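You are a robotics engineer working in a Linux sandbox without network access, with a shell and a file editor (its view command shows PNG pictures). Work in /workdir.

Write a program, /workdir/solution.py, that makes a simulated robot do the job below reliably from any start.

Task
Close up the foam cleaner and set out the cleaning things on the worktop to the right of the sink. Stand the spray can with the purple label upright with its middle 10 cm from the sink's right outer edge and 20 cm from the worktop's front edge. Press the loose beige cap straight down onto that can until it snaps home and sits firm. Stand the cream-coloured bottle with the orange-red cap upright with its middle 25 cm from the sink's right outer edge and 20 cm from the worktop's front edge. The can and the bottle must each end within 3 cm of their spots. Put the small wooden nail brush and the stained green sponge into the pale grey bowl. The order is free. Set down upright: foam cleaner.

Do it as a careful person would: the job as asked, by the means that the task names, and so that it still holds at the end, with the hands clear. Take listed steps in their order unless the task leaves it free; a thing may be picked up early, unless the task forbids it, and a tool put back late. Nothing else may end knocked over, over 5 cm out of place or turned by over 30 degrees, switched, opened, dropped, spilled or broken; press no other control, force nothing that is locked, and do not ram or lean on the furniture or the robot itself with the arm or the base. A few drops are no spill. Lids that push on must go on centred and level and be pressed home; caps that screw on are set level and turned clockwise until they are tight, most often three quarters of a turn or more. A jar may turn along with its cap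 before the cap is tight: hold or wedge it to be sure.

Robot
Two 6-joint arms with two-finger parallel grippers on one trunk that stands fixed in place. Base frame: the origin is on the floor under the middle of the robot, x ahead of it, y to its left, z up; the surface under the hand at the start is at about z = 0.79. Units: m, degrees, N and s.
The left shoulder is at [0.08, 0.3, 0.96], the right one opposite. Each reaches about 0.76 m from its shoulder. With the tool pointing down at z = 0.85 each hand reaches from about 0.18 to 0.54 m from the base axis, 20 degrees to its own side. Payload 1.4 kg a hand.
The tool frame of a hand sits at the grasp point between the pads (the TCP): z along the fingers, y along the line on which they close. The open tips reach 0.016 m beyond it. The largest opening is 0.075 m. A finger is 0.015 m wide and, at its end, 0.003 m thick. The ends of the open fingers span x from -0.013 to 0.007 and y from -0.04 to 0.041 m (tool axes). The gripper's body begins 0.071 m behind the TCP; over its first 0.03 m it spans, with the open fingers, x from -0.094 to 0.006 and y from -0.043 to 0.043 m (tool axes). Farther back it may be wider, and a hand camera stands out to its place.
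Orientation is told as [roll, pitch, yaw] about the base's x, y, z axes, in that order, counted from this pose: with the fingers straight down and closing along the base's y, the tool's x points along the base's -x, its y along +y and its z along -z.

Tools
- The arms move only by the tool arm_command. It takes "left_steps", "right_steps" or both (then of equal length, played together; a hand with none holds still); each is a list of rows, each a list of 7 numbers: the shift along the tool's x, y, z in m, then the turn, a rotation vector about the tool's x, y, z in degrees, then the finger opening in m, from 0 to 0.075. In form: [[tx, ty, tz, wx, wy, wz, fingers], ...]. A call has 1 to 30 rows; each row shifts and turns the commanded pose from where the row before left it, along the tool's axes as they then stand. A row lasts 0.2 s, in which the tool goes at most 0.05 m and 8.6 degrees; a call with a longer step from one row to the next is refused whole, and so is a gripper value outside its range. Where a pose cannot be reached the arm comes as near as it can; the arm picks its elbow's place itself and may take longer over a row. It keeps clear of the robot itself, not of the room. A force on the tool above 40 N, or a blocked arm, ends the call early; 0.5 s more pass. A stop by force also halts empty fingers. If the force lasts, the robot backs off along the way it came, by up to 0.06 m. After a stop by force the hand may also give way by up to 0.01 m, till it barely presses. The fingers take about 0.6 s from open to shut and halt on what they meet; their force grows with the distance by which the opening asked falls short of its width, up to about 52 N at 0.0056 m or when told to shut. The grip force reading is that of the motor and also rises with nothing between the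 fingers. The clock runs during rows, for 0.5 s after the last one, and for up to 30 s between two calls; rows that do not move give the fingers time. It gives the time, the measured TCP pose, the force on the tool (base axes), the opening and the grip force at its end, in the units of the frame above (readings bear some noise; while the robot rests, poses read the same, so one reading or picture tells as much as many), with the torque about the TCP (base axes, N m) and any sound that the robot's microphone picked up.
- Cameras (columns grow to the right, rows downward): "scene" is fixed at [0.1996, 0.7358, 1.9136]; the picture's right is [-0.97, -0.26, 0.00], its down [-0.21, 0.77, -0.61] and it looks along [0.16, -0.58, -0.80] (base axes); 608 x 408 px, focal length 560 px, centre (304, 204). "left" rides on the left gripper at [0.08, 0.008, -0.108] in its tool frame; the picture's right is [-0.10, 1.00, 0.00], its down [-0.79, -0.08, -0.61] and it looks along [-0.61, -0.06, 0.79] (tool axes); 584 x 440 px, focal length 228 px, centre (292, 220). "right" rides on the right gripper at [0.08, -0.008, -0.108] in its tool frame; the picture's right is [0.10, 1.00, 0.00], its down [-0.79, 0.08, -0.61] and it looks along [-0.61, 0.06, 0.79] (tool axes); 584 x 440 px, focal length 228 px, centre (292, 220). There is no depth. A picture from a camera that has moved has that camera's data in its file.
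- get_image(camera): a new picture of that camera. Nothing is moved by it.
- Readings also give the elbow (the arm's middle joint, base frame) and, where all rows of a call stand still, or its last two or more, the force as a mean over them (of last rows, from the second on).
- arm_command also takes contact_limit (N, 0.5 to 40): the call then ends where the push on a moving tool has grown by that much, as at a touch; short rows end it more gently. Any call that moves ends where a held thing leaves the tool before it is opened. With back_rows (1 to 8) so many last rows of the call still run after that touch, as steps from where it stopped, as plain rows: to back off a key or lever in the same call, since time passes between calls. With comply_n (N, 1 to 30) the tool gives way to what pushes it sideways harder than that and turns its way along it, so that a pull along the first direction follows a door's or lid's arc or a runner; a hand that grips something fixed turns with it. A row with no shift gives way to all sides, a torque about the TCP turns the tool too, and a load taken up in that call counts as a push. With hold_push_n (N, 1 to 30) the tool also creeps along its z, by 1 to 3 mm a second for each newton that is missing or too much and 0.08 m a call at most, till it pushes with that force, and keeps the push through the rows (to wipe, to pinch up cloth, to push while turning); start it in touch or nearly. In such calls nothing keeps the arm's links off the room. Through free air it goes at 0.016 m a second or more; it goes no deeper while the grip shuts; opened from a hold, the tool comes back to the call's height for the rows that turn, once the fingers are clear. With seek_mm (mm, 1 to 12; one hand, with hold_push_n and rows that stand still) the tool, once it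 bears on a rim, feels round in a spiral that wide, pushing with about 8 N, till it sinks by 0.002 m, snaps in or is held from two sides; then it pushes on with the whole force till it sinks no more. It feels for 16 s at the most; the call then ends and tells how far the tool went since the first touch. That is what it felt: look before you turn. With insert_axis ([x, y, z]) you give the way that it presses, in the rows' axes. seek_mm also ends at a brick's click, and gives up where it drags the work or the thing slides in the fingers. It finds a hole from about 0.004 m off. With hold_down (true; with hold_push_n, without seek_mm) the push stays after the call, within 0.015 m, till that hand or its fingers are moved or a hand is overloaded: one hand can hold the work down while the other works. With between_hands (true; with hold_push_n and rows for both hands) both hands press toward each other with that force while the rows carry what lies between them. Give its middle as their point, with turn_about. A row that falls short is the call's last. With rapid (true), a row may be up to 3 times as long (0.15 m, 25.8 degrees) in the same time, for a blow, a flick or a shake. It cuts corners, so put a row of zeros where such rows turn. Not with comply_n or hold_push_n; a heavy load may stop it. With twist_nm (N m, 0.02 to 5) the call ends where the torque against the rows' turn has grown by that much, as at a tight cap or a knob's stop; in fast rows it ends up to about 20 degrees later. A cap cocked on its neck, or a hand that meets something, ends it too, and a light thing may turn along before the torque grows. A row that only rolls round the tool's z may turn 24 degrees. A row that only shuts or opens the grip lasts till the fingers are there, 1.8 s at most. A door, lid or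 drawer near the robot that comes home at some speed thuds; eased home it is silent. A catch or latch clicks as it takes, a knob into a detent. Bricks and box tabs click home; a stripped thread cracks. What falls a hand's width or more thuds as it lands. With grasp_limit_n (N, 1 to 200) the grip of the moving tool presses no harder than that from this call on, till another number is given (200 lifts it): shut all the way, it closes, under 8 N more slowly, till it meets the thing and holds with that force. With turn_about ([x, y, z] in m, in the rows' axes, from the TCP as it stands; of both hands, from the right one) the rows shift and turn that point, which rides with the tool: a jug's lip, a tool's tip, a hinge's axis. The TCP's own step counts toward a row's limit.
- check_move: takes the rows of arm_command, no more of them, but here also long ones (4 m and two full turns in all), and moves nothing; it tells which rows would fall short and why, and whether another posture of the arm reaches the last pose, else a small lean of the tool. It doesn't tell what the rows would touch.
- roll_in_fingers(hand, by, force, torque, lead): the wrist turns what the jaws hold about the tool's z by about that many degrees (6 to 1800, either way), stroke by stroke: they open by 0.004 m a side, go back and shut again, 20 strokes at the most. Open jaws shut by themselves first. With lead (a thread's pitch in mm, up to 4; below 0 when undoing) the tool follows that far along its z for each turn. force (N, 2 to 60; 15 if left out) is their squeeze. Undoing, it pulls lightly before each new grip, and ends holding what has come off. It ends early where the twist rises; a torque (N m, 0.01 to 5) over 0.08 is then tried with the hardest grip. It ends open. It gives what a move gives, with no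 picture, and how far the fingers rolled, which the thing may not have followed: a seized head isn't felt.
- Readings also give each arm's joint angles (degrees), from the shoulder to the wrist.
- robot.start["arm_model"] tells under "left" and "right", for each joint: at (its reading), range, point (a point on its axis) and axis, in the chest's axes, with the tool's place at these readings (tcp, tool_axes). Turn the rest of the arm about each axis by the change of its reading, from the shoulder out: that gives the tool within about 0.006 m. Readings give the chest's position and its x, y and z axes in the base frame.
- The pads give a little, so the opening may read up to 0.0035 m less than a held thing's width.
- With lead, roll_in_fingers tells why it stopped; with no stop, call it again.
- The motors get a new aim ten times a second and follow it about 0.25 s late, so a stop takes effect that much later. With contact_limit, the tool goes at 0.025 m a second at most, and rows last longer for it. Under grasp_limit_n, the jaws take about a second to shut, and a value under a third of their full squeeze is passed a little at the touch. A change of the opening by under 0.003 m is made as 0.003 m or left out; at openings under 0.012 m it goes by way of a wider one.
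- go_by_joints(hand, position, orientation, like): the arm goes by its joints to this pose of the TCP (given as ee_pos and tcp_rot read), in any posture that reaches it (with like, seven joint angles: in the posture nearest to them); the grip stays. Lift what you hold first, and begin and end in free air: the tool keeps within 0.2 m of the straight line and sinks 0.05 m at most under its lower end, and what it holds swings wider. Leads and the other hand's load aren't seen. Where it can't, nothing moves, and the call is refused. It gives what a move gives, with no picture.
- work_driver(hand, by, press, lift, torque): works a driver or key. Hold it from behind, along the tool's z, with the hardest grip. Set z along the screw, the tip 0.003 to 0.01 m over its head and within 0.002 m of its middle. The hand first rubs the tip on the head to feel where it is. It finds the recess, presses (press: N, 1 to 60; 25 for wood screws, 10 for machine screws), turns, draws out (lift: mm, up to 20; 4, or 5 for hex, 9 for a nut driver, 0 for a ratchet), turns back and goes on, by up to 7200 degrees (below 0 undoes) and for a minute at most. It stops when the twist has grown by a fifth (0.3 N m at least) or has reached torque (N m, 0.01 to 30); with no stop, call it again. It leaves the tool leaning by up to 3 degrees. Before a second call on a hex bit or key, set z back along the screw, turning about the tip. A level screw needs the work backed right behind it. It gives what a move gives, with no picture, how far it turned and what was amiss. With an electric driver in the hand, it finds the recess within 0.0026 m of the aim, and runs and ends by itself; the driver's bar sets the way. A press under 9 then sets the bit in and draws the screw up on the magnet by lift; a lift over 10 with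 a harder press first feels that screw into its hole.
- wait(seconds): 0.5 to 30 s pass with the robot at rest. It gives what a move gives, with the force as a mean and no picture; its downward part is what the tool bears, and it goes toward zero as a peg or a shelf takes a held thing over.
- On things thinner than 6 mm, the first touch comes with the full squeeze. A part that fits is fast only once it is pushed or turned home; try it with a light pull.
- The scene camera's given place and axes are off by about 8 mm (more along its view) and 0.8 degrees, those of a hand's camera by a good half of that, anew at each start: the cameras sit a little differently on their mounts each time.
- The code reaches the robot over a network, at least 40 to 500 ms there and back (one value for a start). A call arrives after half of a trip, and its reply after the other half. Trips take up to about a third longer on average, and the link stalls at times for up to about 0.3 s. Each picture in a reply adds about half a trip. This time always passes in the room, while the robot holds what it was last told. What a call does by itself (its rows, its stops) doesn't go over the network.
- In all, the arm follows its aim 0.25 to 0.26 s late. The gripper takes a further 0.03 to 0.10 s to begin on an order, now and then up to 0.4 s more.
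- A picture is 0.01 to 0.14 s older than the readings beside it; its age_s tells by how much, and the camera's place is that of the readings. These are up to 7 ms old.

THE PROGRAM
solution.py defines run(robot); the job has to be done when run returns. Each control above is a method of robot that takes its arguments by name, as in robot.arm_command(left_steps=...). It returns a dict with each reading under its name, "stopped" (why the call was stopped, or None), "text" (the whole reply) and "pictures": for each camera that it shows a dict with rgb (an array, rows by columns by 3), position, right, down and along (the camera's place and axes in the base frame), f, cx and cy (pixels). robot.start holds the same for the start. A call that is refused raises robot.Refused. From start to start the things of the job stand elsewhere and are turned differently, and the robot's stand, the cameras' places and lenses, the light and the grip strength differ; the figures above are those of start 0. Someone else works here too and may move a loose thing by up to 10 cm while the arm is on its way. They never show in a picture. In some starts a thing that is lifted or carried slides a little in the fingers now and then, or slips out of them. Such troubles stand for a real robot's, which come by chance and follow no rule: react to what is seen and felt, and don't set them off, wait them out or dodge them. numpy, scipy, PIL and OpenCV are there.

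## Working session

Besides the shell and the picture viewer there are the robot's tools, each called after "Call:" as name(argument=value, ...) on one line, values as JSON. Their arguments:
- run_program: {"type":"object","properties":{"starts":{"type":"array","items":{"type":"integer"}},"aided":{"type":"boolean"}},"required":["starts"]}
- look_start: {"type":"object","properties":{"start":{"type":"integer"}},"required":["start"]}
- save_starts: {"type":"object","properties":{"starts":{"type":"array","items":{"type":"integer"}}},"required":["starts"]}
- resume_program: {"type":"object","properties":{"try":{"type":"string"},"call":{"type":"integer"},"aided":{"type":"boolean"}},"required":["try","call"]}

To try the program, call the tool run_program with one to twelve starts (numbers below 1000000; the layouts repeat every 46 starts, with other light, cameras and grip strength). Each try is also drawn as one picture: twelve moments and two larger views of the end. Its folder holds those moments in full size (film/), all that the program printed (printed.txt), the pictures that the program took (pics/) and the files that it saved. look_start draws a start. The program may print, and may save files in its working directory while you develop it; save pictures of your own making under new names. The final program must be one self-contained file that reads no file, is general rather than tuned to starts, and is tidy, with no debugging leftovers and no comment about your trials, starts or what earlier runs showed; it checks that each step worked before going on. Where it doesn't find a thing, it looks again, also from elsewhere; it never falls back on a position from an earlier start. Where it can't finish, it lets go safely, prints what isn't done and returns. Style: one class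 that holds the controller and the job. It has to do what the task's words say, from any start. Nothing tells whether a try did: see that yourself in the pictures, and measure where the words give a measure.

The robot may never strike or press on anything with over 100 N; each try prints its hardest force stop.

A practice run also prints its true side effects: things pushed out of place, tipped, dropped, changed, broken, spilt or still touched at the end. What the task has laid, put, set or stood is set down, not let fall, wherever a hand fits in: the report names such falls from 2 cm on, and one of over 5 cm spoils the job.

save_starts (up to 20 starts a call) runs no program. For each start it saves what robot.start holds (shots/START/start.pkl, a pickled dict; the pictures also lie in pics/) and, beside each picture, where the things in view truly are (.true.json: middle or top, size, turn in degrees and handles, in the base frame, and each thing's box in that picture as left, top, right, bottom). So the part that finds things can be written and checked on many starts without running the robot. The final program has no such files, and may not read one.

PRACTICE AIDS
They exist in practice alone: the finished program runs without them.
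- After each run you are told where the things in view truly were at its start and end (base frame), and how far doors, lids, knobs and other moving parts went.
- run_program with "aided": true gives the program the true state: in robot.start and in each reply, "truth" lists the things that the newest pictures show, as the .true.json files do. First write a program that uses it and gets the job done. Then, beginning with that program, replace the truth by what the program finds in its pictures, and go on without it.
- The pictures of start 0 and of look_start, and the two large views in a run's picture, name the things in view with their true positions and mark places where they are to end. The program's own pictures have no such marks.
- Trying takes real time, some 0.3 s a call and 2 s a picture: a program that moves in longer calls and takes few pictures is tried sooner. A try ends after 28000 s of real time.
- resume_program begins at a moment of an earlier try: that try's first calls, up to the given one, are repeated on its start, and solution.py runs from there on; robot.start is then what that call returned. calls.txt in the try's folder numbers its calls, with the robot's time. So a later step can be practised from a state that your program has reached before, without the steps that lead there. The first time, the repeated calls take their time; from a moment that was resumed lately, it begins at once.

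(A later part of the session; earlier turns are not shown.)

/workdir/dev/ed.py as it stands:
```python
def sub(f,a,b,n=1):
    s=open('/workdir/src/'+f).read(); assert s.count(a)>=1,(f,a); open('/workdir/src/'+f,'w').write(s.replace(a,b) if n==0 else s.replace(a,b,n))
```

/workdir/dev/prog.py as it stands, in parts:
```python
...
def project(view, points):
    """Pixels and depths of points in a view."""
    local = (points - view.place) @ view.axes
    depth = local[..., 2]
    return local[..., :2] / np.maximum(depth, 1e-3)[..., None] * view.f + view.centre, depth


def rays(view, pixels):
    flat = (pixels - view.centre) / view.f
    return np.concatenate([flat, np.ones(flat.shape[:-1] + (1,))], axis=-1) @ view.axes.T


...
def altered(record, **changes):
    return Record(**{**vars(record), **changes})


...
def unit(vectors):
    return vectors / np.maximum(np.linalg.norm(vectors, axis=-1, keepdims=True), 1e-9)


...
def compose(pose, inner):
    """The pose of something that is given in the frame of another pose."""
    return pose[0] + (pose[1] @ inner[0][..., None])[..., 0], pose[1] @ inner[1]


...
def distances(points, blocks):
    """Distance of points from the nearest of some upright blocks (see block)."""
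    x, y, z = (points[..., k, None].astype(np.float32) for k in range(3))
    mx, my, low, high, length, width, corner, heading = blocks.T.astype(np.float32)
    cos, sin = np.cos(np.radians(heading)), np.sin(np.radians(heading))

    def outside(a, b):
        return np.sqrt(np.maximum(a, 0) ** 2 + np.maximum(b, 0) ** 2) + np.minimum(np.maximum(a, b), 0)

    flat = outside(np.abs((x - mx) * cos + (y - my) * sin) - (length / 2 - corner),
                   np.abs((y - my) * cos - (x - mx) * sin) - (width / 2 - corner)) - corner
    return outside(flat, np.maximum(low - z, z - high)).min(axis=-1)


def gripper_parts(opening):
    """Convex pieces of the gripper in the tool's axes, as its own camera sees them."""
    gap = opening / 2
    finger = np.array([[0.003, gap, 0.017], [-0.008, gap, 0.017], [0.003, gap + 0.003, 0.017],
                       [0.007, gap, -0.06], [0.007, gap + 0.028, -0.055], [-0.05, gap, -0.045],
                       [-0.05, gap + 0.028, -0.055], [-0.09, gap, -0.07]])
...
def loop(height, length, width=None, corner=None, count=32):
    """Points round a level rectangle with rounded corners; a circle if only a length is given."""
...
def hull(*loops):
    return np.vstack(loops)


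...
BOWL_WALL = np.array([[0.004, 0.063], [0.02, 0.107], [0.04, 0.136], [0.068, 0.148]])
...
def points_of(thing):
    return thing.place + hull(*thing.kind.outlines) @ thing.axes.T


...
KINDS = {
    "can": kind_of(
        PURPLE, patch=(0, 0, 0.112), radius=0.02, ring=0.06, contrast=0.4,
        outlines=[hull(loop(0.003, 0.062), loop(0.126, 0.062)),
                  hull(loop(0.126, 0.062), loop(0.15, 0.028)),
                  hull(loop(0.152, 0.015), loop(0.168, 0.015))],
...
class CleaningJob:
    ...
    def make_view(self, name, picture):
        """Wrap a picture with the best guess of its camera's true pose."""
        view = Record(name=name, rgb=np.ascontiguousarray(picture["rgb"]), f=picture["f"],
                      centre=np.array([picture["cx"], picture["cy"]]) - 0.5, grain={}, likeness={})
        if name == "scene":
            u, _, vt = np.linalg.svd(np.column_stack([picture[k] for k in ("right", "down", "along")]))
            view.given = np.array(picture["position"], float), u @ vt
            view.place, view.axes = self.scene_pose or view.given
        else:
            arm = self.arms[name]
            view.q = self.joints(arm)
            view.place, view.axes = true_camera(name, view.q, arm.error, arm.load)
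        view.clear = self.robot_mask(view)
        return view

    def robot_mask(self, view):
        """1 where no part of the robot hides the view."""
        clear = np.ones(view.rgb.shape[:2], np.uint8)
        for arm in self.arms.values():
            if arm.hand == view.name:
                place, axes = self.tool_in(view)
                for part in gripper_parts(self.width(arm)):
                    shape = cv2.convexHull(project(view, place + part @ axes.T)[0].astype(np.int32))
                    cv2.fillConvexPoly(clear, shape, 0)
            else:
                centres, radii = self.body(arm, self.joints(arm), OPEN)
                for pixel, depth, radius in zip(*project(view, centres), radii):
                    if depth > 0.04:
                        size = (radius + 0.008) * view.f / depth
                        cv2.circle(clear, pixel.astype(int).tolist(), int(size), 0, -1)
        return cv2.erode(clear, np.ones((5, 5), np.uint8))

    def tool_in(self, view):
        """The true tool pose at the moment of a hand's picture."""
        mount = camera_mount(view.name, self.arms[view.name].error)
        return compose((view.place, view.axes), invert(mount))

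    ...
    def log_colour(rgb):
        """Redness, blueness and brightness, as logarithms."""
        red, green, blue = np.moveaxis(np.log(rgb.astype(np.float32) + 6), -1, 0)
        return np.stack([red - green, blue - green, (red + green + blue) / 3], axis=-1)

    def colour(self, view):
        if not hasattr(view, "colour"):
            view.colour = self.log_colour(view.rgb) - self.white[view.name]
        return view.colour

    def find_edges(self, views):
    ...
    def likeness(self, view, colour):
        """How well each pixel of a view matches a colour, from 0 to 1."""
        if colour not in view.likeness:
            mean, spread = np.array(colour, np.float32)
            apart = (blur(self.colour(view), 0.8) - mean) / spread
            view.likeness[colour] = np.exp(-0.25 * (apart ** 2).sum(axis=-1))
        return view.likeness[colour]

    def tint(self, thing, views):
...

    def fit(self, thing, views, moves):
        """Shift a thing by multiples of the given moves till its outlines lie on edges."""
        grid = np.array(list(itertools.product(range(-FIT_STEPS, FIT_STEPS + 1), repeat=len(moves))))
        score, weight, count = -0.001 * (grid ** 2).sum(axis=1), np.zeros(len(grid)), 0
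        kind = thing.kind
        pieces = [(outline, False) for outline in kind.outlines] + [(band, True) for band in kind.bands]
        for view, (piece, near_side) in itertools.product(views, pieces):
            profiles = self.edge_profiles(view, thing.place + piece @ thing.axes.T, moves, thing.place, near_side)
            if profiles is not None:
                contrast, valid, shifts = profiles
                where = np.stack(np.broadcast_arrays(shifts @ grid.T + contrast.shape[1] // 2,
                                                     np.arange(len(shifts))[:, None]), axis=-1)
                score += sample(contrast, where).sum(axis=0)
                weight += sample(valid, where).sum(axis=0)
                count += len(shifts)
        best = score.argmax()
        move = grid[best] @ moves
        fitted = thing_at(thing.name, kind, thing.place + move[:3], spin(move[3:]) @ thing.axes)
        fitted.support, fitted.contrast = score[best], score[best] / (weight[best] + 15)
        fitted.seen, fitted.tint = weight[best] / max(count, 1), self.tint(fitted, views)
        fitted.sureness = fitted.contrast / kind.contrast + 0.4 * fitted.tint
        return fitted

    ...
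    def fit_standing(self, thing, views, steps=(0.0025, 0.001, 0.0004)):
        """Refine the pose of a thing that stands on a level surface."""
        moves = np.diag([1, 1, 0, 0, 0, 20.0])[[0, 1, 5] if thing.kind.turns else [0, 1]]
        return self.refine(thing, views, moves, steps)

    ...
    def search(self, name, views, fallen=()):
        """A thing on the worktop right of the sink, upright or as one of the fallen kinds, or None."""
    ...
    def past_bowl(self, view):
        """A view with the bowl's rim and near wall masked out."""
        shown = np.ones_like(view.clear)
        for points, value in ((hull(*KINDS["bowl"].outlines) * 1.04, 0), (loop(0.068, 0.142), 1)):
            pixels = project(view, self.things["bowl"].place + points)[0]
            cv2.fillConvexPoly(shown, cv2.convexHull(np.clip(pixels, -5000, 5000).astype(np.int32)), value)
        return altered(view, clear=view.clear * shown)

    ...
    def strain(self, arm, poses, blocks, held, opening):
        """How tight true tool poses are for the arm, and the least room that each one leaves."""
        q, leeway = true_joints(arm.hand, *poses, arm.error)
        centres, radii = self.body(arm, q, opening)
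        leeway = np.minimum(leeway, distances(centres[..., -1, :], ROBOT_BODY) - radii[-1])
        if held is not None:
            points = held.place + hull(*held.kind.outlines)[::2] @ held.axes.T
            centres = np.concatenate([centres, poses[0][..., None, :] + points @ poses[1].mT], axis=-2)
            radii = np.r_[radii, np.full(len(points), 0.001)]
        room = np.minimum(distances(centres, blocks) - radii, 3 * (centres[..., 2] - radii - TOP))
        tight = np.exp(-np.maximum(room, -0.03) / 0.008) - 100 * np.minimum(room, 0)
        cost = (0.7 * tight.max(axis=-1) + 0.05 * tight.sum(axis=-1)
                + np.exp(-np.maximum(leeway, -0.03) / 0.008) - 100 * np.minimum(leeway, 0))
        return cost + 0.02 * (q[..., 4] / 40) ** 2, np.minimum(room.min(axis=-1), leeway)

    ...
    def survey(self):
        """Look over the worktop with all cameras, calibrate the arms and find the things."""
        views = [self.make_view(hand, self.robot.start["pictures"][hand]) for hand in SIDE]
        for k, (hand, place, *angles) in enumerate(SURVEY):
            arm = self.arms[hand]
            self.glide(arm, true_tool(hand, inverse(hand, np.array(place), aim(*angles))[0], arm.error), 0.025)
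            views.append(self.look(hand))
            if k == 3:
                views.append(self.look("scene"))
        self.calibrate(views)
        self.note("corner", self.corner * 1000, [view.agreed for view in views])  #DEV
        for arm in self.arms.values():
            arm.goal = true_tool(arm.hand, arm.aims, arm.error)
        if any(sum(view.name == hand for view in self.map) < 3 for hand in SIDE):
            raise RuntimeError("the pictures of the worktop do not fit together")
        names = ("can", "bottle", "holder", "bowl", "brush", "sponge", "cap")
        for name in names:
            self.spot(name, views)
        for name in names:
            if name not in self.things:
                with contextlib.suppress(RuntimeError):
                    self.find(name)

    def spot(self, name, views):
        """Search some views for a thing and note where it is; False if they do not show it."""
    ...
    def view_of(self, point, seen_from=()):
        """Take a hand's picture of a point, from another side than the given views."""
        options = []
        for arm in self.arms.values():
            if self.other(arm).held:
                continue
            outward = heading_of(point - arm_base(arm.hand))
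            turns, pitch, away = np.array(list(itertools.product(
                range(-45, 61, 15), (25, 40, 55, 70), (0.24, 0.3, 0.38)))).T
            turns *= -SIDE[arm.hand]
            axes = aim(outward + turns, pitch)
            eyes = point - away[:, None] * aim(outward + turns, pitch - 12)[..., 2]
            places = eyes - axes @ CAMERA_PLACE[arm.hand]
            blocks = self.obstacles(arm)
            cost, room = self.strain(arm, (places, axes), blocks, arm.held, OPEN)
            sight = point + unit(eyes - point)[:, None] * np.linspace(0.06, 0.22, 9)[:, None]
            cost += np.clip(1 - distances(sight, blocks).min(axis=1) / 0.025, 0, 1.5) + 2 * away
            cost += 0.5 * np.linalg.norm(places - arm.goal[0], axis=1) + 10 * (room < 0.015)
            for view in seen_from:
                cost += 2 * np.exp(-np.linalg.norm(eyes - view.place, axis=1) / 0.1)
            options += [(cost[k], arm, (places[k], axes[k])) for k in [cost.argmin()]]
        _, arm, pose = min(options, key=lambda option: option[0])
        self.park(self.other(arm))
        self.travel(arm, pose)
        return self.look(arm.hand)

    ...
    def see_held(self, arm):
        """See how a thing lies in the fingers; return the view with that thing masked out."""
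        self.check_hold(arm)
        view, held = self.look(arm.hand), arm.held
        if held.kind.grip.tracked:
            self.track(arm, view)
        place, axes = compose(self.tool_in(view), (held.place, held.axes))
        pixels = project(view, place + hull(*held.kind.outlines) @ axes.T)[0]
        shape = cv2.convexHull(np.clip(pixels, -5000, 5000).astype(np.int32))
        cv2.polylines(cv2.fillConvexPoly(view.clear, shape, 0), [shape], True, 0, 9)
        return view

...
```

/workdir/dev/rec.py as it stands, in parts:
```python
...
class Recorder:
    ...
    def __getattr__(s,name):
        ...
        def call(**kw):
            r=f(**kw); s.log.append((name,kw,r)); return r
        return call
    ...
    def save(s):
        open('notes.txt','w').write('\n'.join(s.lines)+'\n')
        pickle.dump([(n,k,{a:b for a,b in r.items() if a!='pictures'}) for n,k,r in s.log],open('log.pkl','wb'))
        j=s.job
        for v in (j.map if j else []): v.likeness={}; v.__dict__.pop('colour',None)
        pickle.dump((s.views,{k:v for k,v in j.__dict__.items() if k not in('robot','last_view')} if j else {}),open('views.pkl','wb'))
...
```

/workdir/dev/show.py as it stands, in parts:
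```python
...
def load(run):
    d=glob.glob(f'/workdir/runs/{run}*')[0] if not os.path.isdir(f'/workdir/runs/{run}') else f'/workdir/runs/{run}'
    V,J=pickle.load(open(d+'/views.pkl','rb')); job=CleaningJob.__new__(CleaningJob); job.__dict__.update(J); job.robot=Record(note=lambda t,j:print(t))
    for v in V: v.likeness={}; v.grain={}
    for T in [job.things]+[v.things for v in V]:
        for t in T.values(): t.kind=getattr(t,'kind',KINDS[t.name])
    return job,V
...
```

View /tmp/m.png

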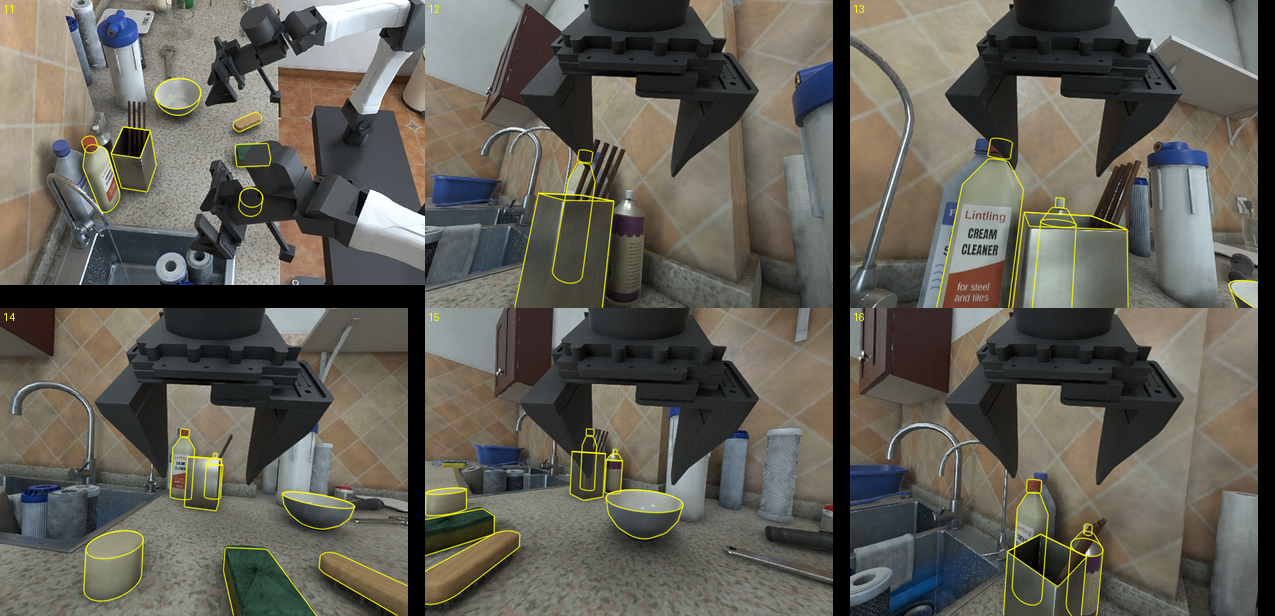

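```bash
cd /workdir/dev; PYTHONPATH=. python3 - <<'EOF'
from ed import sub
sub('10_geom.py','''    x, y, z = (points[..., k, None].astype(np.float32) for k in range(3))
    mx, my, low, high, length, width, corner, heading = blocks.T.astype(np.float32)
    cos, sin = np.cos(np.radians(heading)), np.sin(np.radians(heading))

    def outside(a, b):
        return np.sqrt(np.maximum(a, 0) ** 2 + np.maximum(b, 0) ** 2) + np.minimum(np.maximum(a, b), 0)

    flat = outside(np.abs((x - mx) * cos + (y - my) * sin) - (length / 2 - corner),
                   np.abs((y - my) * cos - (x - mx) * sin) - (width / 2 - corner)) - corner
    return outside(flat, np.maximum(low - z, z - high)).min(axis=-1)
''','''    def outside(a, b):
        within = np.minimum(np.maximum(a, b), 0)
        return np.sqrt(np.maximum(a, 0) ** 2 + np.maximum(b, 0) ** 2) + within

    x, y, z = (points[..., k].astype(np.float32) for k in range(3))
    nearest = np.full(x.shape, np.inf, np.float32)
    for mx, my, low, high, length, width, corner, heading in blocks.astype(np.float32):
        cos, sin = np.cos(np.radians(heading)), np.sin(np.radians(heading))
        flat = outside(np.abs((x - mx) * cos + (y - my) * sin) - (length / 2 - corner),
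                       np.abs((y - my) * cos - (x - mx) * sin) - (width / 2 - corner)) - corner
        nearest = np.minimum(nearest, outside(flat, np.maximum(low - z, z - high)))
    return nearest
''')
sub('10_geom.py','''def rays(view, pixels):''','''def paint(mask, view, points, value=0, rim=1):
    """Fill the convex outline that points have in a view into a mask, with a rim of pixels."""
    pixels, depth = project(view, points)
    if (depth > 0.01).sum() > 2:
        shape = cv2.convexHull(np.clip(pixels[depth > 0.01], -5000, 5000).astype(np.int32))
        cv2.polylines(cv2.fillConvexPoly(mask, shape, value), [shape], True, value, rim)


def rays(view, pixels):''')
sub('30_calib.py','''                    shape = cv2.convexHull(project(view, place + part @ axes.T)[0].astype(np.int32))
                    cv2.fillConvexPoly(clear, shape, 0)
''','''                    paint(clear, view, place + part @ axes.T)
''')
sub('30_calib.py','''grain={}, likeness={})''','''grain={}, colours={})''')
sub('40_see.py','''        if not hasattr(view, "colour"):
            view.colour = self.log_colour(view.rgb) - self.white[view.name]
        return view.colour
''','''        if "all" not in view.colours:
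            view.colours["all"] = self.log_colour(view.rgb) - self.white[view.name]
        return view.colours["all"]
''')
sub('45_things.py','''        if colour not in view.likeness:''','''        if colour not in view.colours:''')
sub('45_things.py','''            view.likeness[colour] = np.exp(-0.25 * (apart ** 2).sum(axis=-1))
        return view.likeness[colour]
''','''            view.colours[colour] = np.exp(-0.25 * (apart ** 2).sum(axis=-1))
        return view.colours[colour]
''')
sub('45_things.py','''    def fit(self, thing, views, moves):
        """Shift a thing by multiples of the given moves till its outlines lie on edges."""
''','''    def past_others(self, thing, view):
        """A view with all that is known to stand in front of a thing masked out."""
        def away(one):
            return np.linalg.norm((one.place - view.place)[:2])

        clear = view.clear.copy()
        for other in self.things.values():
            if other.name != thing.name and other.name != "bowl" and away(other) < away(thing) - 0.04:
                paint(clear, view, points_of(other), rim=5)
        return altered(view, clear=clear)

    def fit(self, thing, views, moves):
        """Shift a thing by multiples of the given moves till its outlines lie on edges."""
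        views = [self.past_others(thing, view) for view in views]
''')
sub('45_things.py','''        shown = np.ones_like(view.clear)
        for points, value in ((hull(*KINDS["bowl"].outlines) * 1.04, 0), (loop(0.068, 0.142), 1)):
            pixels = project(view, self.things["bowl"].place + points)[0]
            cv2.fillConvexPoly(shown, cv2.convexHull(np.clip(pixels, -5000, 5000).astype(np.int32)), value)
''','''        shown, foot = np.ones_like(view.clear), self.things["bowl"].place
        paint(shown, view, foot + 1.04 * hull(*KINDS["bowl"].outlines))
        paint(shown, view, foot + loop(*BOWL_WALL[-1] - [0, 0.006]), 1)
''')
sub('60_hand.py','''        place, axes = compose(self.tool_in(view), (held.place, held.axes))
        pixels = project(view, place + hull(*held.kind.outlines) @ axes.T)[0]
        shape = cv2.convexHull(np.clip(pixels, -5000, 5000).astype(np.int32))
        cv2.polylines(cv2.fillConvexPoly(view.clear, shape, 0), [shape], True, 0, 9)
''','''        place, axes = self.tool_in(view)
        paint(view.clear, view, place + points_of(held) @ axes.T, rim=9)
''')
sub('50_move.py','''            points = held.place + hull(*held.kind.outlines)[::2] @ held.axes.T
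''','''            points = points_of(held)[::2]
''')
sub('55_find.py','''            sight = point + unit(eyes - point)[:, None] * np.linspace(0.06, 0.22, 9)[:, None]
            cost += np.clip(1 - distances(sight, blocks).min(axis=1) / 0.025, 0, 1.5) + 2 * away
''','''            sight = point + unit(eyes - point) * np.linspace(0.06, away, 12)[..., None]
            cost += 3 * np.clip(1 - distances(sight, blocks).min(axis=0) / 0.025, 0, 2) + 2 * away
''')
sub('55_find.py','''            self.spot(name, views)
        for name in names:''','''            self.spot(name, views)
        for view in views:
            view.colours.clear()
        for name in names:''')
EOF
sed -i 's/v.likeness={}/v.colours={}/' show.py rec.py; sed -i "s/v.__dict__.pop('colour',None)//; s/v.colours={}; $/v.colours={}/" rec.py
python3 - <<'EOF'
s=open('/workdir/dev/rec.py').read()
s=s.replace("r=f(**kw); s.log.append((name,kw,r)); return r","r=f(**kw); s.log.append((name,kw,{a:b for a,b in r.items() if a!='pictures'})); return r")
s=s.replace("        open('notes.txt','w')","        import resource; s.lines.append('peak MB %d cpu %.0f'%(resource.getrusage(0).ru_maxrss/1024,time.process_time()))\n        open('notes.txt','w')")
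open('/workdir/dev/rec.py','w').write(s)
EOF
cd ..; bash dev/build.sh; grep -n "likeness" dev/*.py | grep -v prog.py | cut -c1-120; cat dev/offl.py; cat dev/t_search.py
```

```text
dev/t_cal.py:12:    for v in V: v.likeness={}
dev/t_h3.py:9:    votes = sum(rectify(view, job.likeness(view, col), plane) * weight for view, weight in zip(views, seen
dev/t_holder.py:7:    for v in views: v.grain={}; v.likeness={}
dev/t_inb.py:6:    alike = np.max([job.likeness(view, kind.colour) for kind in [KINDS[name], *FALLEN[name]]], axis=0)
import sys,pickle,json,time,glob,os
sys.path.insert(0,'/workdir/dev')
from prog import *
import prog
from mont import mont
np.set_printoptions(precision=4,suppress=True,linewidth=200)
def truth(s):
    T={}
    for c in ['scene','right','left']:
        for t in json.load(open(f'/workdir/shots/{s%46}/pics/000_{c}.true.json'))['things']: T.setdefault(t['name'],t)
    o={k:np.array([*T[n]['centre'][:2],T[n].get('yaw',9)]) for k,n in dict(can='foam cleaner can',bottle='cream cleaner bottle',brush='nail brush',sponge='old scouring sponge',bowl='cleaning bowl').items()}
    c=o['sponge'][:2]-[0.08,-0.26]; o['corner']=c; o['cap']=np.r_[c+[.08,-.09],0]; o['holder']=np.r_[c+[.404,-.159],-94]
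    return o
def survey(s):
    log=pickle.load(open(f'/workdir/runs/005_start{s}/log.pkl','rb'))
    job=CleaningJob(Record(start=log[0][2],note=lambda t,j:print(t))); V=[]
    for kind,a,r in log:
        if 'left_ee_pos' in r: job.reading=r
        for c,p in r.get('pictures',{}).items():
            if not(c=='scene' and kind=='start'): V.append(job.make_view(c,p))
    return job,V
STARTS=[1,3,5,6,11,14,16,34,35,39,40,42]
def cal(s):
    d,V=pickle.load(open(f'/tmp/cal{s}.pkl','rb'))
    job=CleaningJob.__new__(CleaningJob); job.__dict__.update(d); job.kinds=dict(KINDS); job.robot=Record(note=lambda t,j:print(t))
    return job,V
def draw(im,view,thing,M=None,col=(255,0,0),outlines=None):
    for o in outlines or getattr(thing,'kind',KINDS[thing.name]).outlines:
        px,d=project(view,thing.place+o@thing.axes.T)
        if d.min()<0.02: continue
        if M is not None: px=(px-M[:,2])/M[0,0]
        cv2.polylines(im,[cv2.convexHull((px*16).astype(np.int32))],True,col,1,cv2.LINE_AA,4)
def crop(view,P,size,n=300,things=()):
    px,d=project(view,P); r=size*view.f/d
    M=np.array([[2*r/n,0,px[0]-r],[0,2*r/n,px[1]-r]])
    im=cv2.warpAffine(view.rgb,M,(n,n),flags=cv2.INTER_CUBIC|cv2.WARP_INVERSE_MAP)
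    for t in things: draw(im,view,t,M)
    return im if view.name=='scene' else np.ascontiguousarray(im[::-1,::-1])
def true_things(s,job,V):
    T=truth(s); mk=lambda n,off:Record(name=n,place=np.r_[T[n][:2]+off,TOP],axes=turn(2,T[n][2]))
    off=job.corner-T['corner']+[.004,-.002]
    off=np.mean([job.fit_standing(mk(n,off),V).place[:2]-T[n][:2] for n in ('can','cap','bowl')],axis=0)
    return {n:mk(n,off) for n in KINDS},off
def jac(h,q):
    R,P=forward(h,q); J=[]
    for d in np.eye(6)*.01:
        R2,P2=forward(h,q+d); J.append(pose_gap((P2[4],R2),(P[4],R))/np.radians(.01))
    return np.array(J).T
def mapjob(s):
    d,V=pickle.load(open(f'/workdir/dev/maps/{s}.pkl','rb'))
    job=CleaningJob.__new__(CleaningJob); job.__dict__.update(d); job.kinds=dict(KINDS); job.robot=Record(); job.map=V
    return job,V
MAPS=sorted(int(os.path.basename(f)[:-4]) for f in glob.glob('/workdir/dev/maps/*.pkl'))
from offl import *
for s in map(int,sys.argv[1:]):
    job,V=cal(s); T=truth(s); job.robot=Record(); job.things={}; o='%2d'%s
    for name in ("can", "bottle", "holder", "bowl", "brush", "sponge", "cap"):
        f=job.search(name,V)
        if f is None: o+=' | %s NONE'%name; continue
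        job.things[name]=f
        e=(f.place[:2]-job.corner[:2]+T['corner']-T[name][:2])*1000; dy=(heading_of(f.axes[:,0])-T[name][2]+90)%180-90
        o+=' |%.0f %.0f %s s%.2f t%.2f'%(*e,'%.0f'%dy if KINDS[name].turns else '',f.sureness,f.tint)
    print(o,flush=True)
```

```bash
cd /workdir/dev; cat > t_occ.py <<'EOF'
from show import *
import re
job,V=load('019_start95'); job.kinds=dict(KINDS)
for ks in ([11],[11,12],[11,12,13],[11,12,13,14],[12,13,14,15],[13,14,15,16],list(range(11))):
    job.things={n:t for n,t in V[12].things.items() if n!='can'}; job.search('can',[V[k] for k in ks])
D=[]
for run in sorted(glob.glob('/workdir/runs/019_*/notes.txt'))[:6]:
    job,V=load(run.split('/')[-2]); job.robot=Record()
    for l in open(run):
        m=re.match(r'\d+\|(\d+) recheck (\w+) .*\] (\S+) (\S+) (\S+)',l)
        if m and m[2] in V[int(m[1])].things:
            v=V[int(m[1])]; job.things=dict(v.things); new=job.fit_standing(job.things[m[2]],[v])
            job.things={m[2]:job.things[m[2]]}; old=job.fit_standing(job.things[m[2]],[v])
            d=np.linalg.norm(new.place-old.place)*1000
            if d>0.5 or abs(new.sureness-old.sureness)>.05: print(run[-14:-10],m[1],m[2],'%.1f mm  %.2f -> %.2f seen %.2f'%(d,old.sureness,new.sureness,new.seen))
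EOF
python3 t_occ.py; cat fake.py
```

```text
search can [ 775. -177.  790.] -138.99 0.00 0.11 0.40 0.88 1.36
search can [ 775. -177.  790.] -138.99 0.00 0.11 0.41 0.88 1.37
search can [ 775. -177.  790.] -138.99 0.00 0.11 0.41 0.88 1.37
search can [ 774.5 -177.   790. ] -139.90 0.00 0.11 0.44 0.88 1.44
search can [ 775.  -176.6  790. ] -135.89 0.00 0.11 0.41 0.85 1.35
search can [ 683. -232.  790.] -160.52 0.00 0.11 0.15 0.01 0.37
rt76 61 bottle 1.1 mm  1.48 -> 1.50 seen 0.46
# kinematic stand-in: planning only, on the true layouts
from offl import *
class Fake(CleaningJob):
    def __init__(s,lay,verbose=False):
        s.lines=[]; s.verbose=verbose
        st=pickle.load(open(f'/workdir/shots/{lay}/start.pkl','rb'))
        super().__init__(Record(start=st,note=s.log,Refused=KeyError)); s.T=truth(lay); s.minroom=1; s.rows=0
    def log(s,t,j):
        s.lines.append(t)
        if s.verbose and not t.startswith('  '): print(t)
    def joints(s,arm): return getattr(arm,'aims',None) if hasattr(arm,'aims') else super().joints(arm)
    def width(s,arm): return arm.held.kind.grip.width if arm.held else arm.opening
    def send(s,arm,rows,**k):
        s.rows+=len(rows)
        if arm.load<-12: s.snapped=True
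    def look(s,n): return Record(place=np.zeros(3))
    def recheck(s,n,v): return True
    def see_held(s,arm): return None
    def glance(s): pass
    def seen_in_bowl(s,n,v): return True
    def find(s,n,v=()): pass
    def survey(s):
        s.corner=np.r_[s.T['corner'],TOP]
        for h,place,*a in SURVEY[-2:]: s.glide(s.arms[h],(np.array(place),aim(*a)))
        s.things={n:Record(name=n,kind=KINDS[n],place=np.r_[s.T[n][:2],TOP],axes=turn(2,s.T[n][2])) for n in s.T if n!='corner'}
if __name__=='__main__':
    import re
    for lay in (map(int,sys.argv[1:]) if sys.argv[1:] else range(46)):
        j=Fake(lay,len(sys.argv)==2); t=time.time()
        try: j.work()
        except RuntimeError as e: print('FAIL',e)
        G=[re.sub(r'\s+',' ',re.sub(r'(\w\w)\w+ ([lr])\w+ (\S+) \d+',r'\1 \2 \3',l[5:])).replace('. ',' ').replace('.]',']') for l in j.lines if l.startswith('grip ')]
        rooms=[min(map(float,l.split('room')[1].strip(' []').split())) for l in j.lines if l.startswith('travel')]
        print(lay,'|'.join(G),'room %.0f rows %d t%.0f'%(min(rooms),j.rows,time.time()-t),flush=True)
```

```bash
cd /workdir/dev; (python3 fake.py $(seq 0 22) > /tmp/f1.txt 2>&1 &  python3 fake.py $(seq 23 45) > /tmp/f2.txt 2>&1; wait); cat /tmp/f1.txt /tmp/f2.txt | awk '{if ($1 ~ /^[0-9]+$/) printf "%s:%s,%s ", $1, $(NF-3), $NF; else print}'; echo; cd ..; rm -rf dev/src_v4; cp -r src dev/src_v4
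```

```text
0:10,t4 1:10,t5 2:10,t4 3:6,t7 4:9,t5 5:3,t5 6:10,t5 7:10,t5 8:10,t5 9:8,t7 10:10,t4 11:7,t4 12:10,t5 13:10,t5 14:10,t6 15:10,t6 16:10,t5 17:10,t6 18:10,t5 19:10,t6 20:10,t6 21:10,t6 22:10,t5 23:10,t4 24:10,t5 25:10,t5 26:10,t4 27:10,t4 28:10,t5 29:10,t5 30:10,t5 31:10,t5 32:9,t5 33:10,t5 34:10,t5 35:10,t5 36:10,t4 37:10,t4 38:7,t4 39:10,t6 40:10,t5 41:10,t5 42:10,t5 43:10,t6 44:10,t5 45:10,t5 
```

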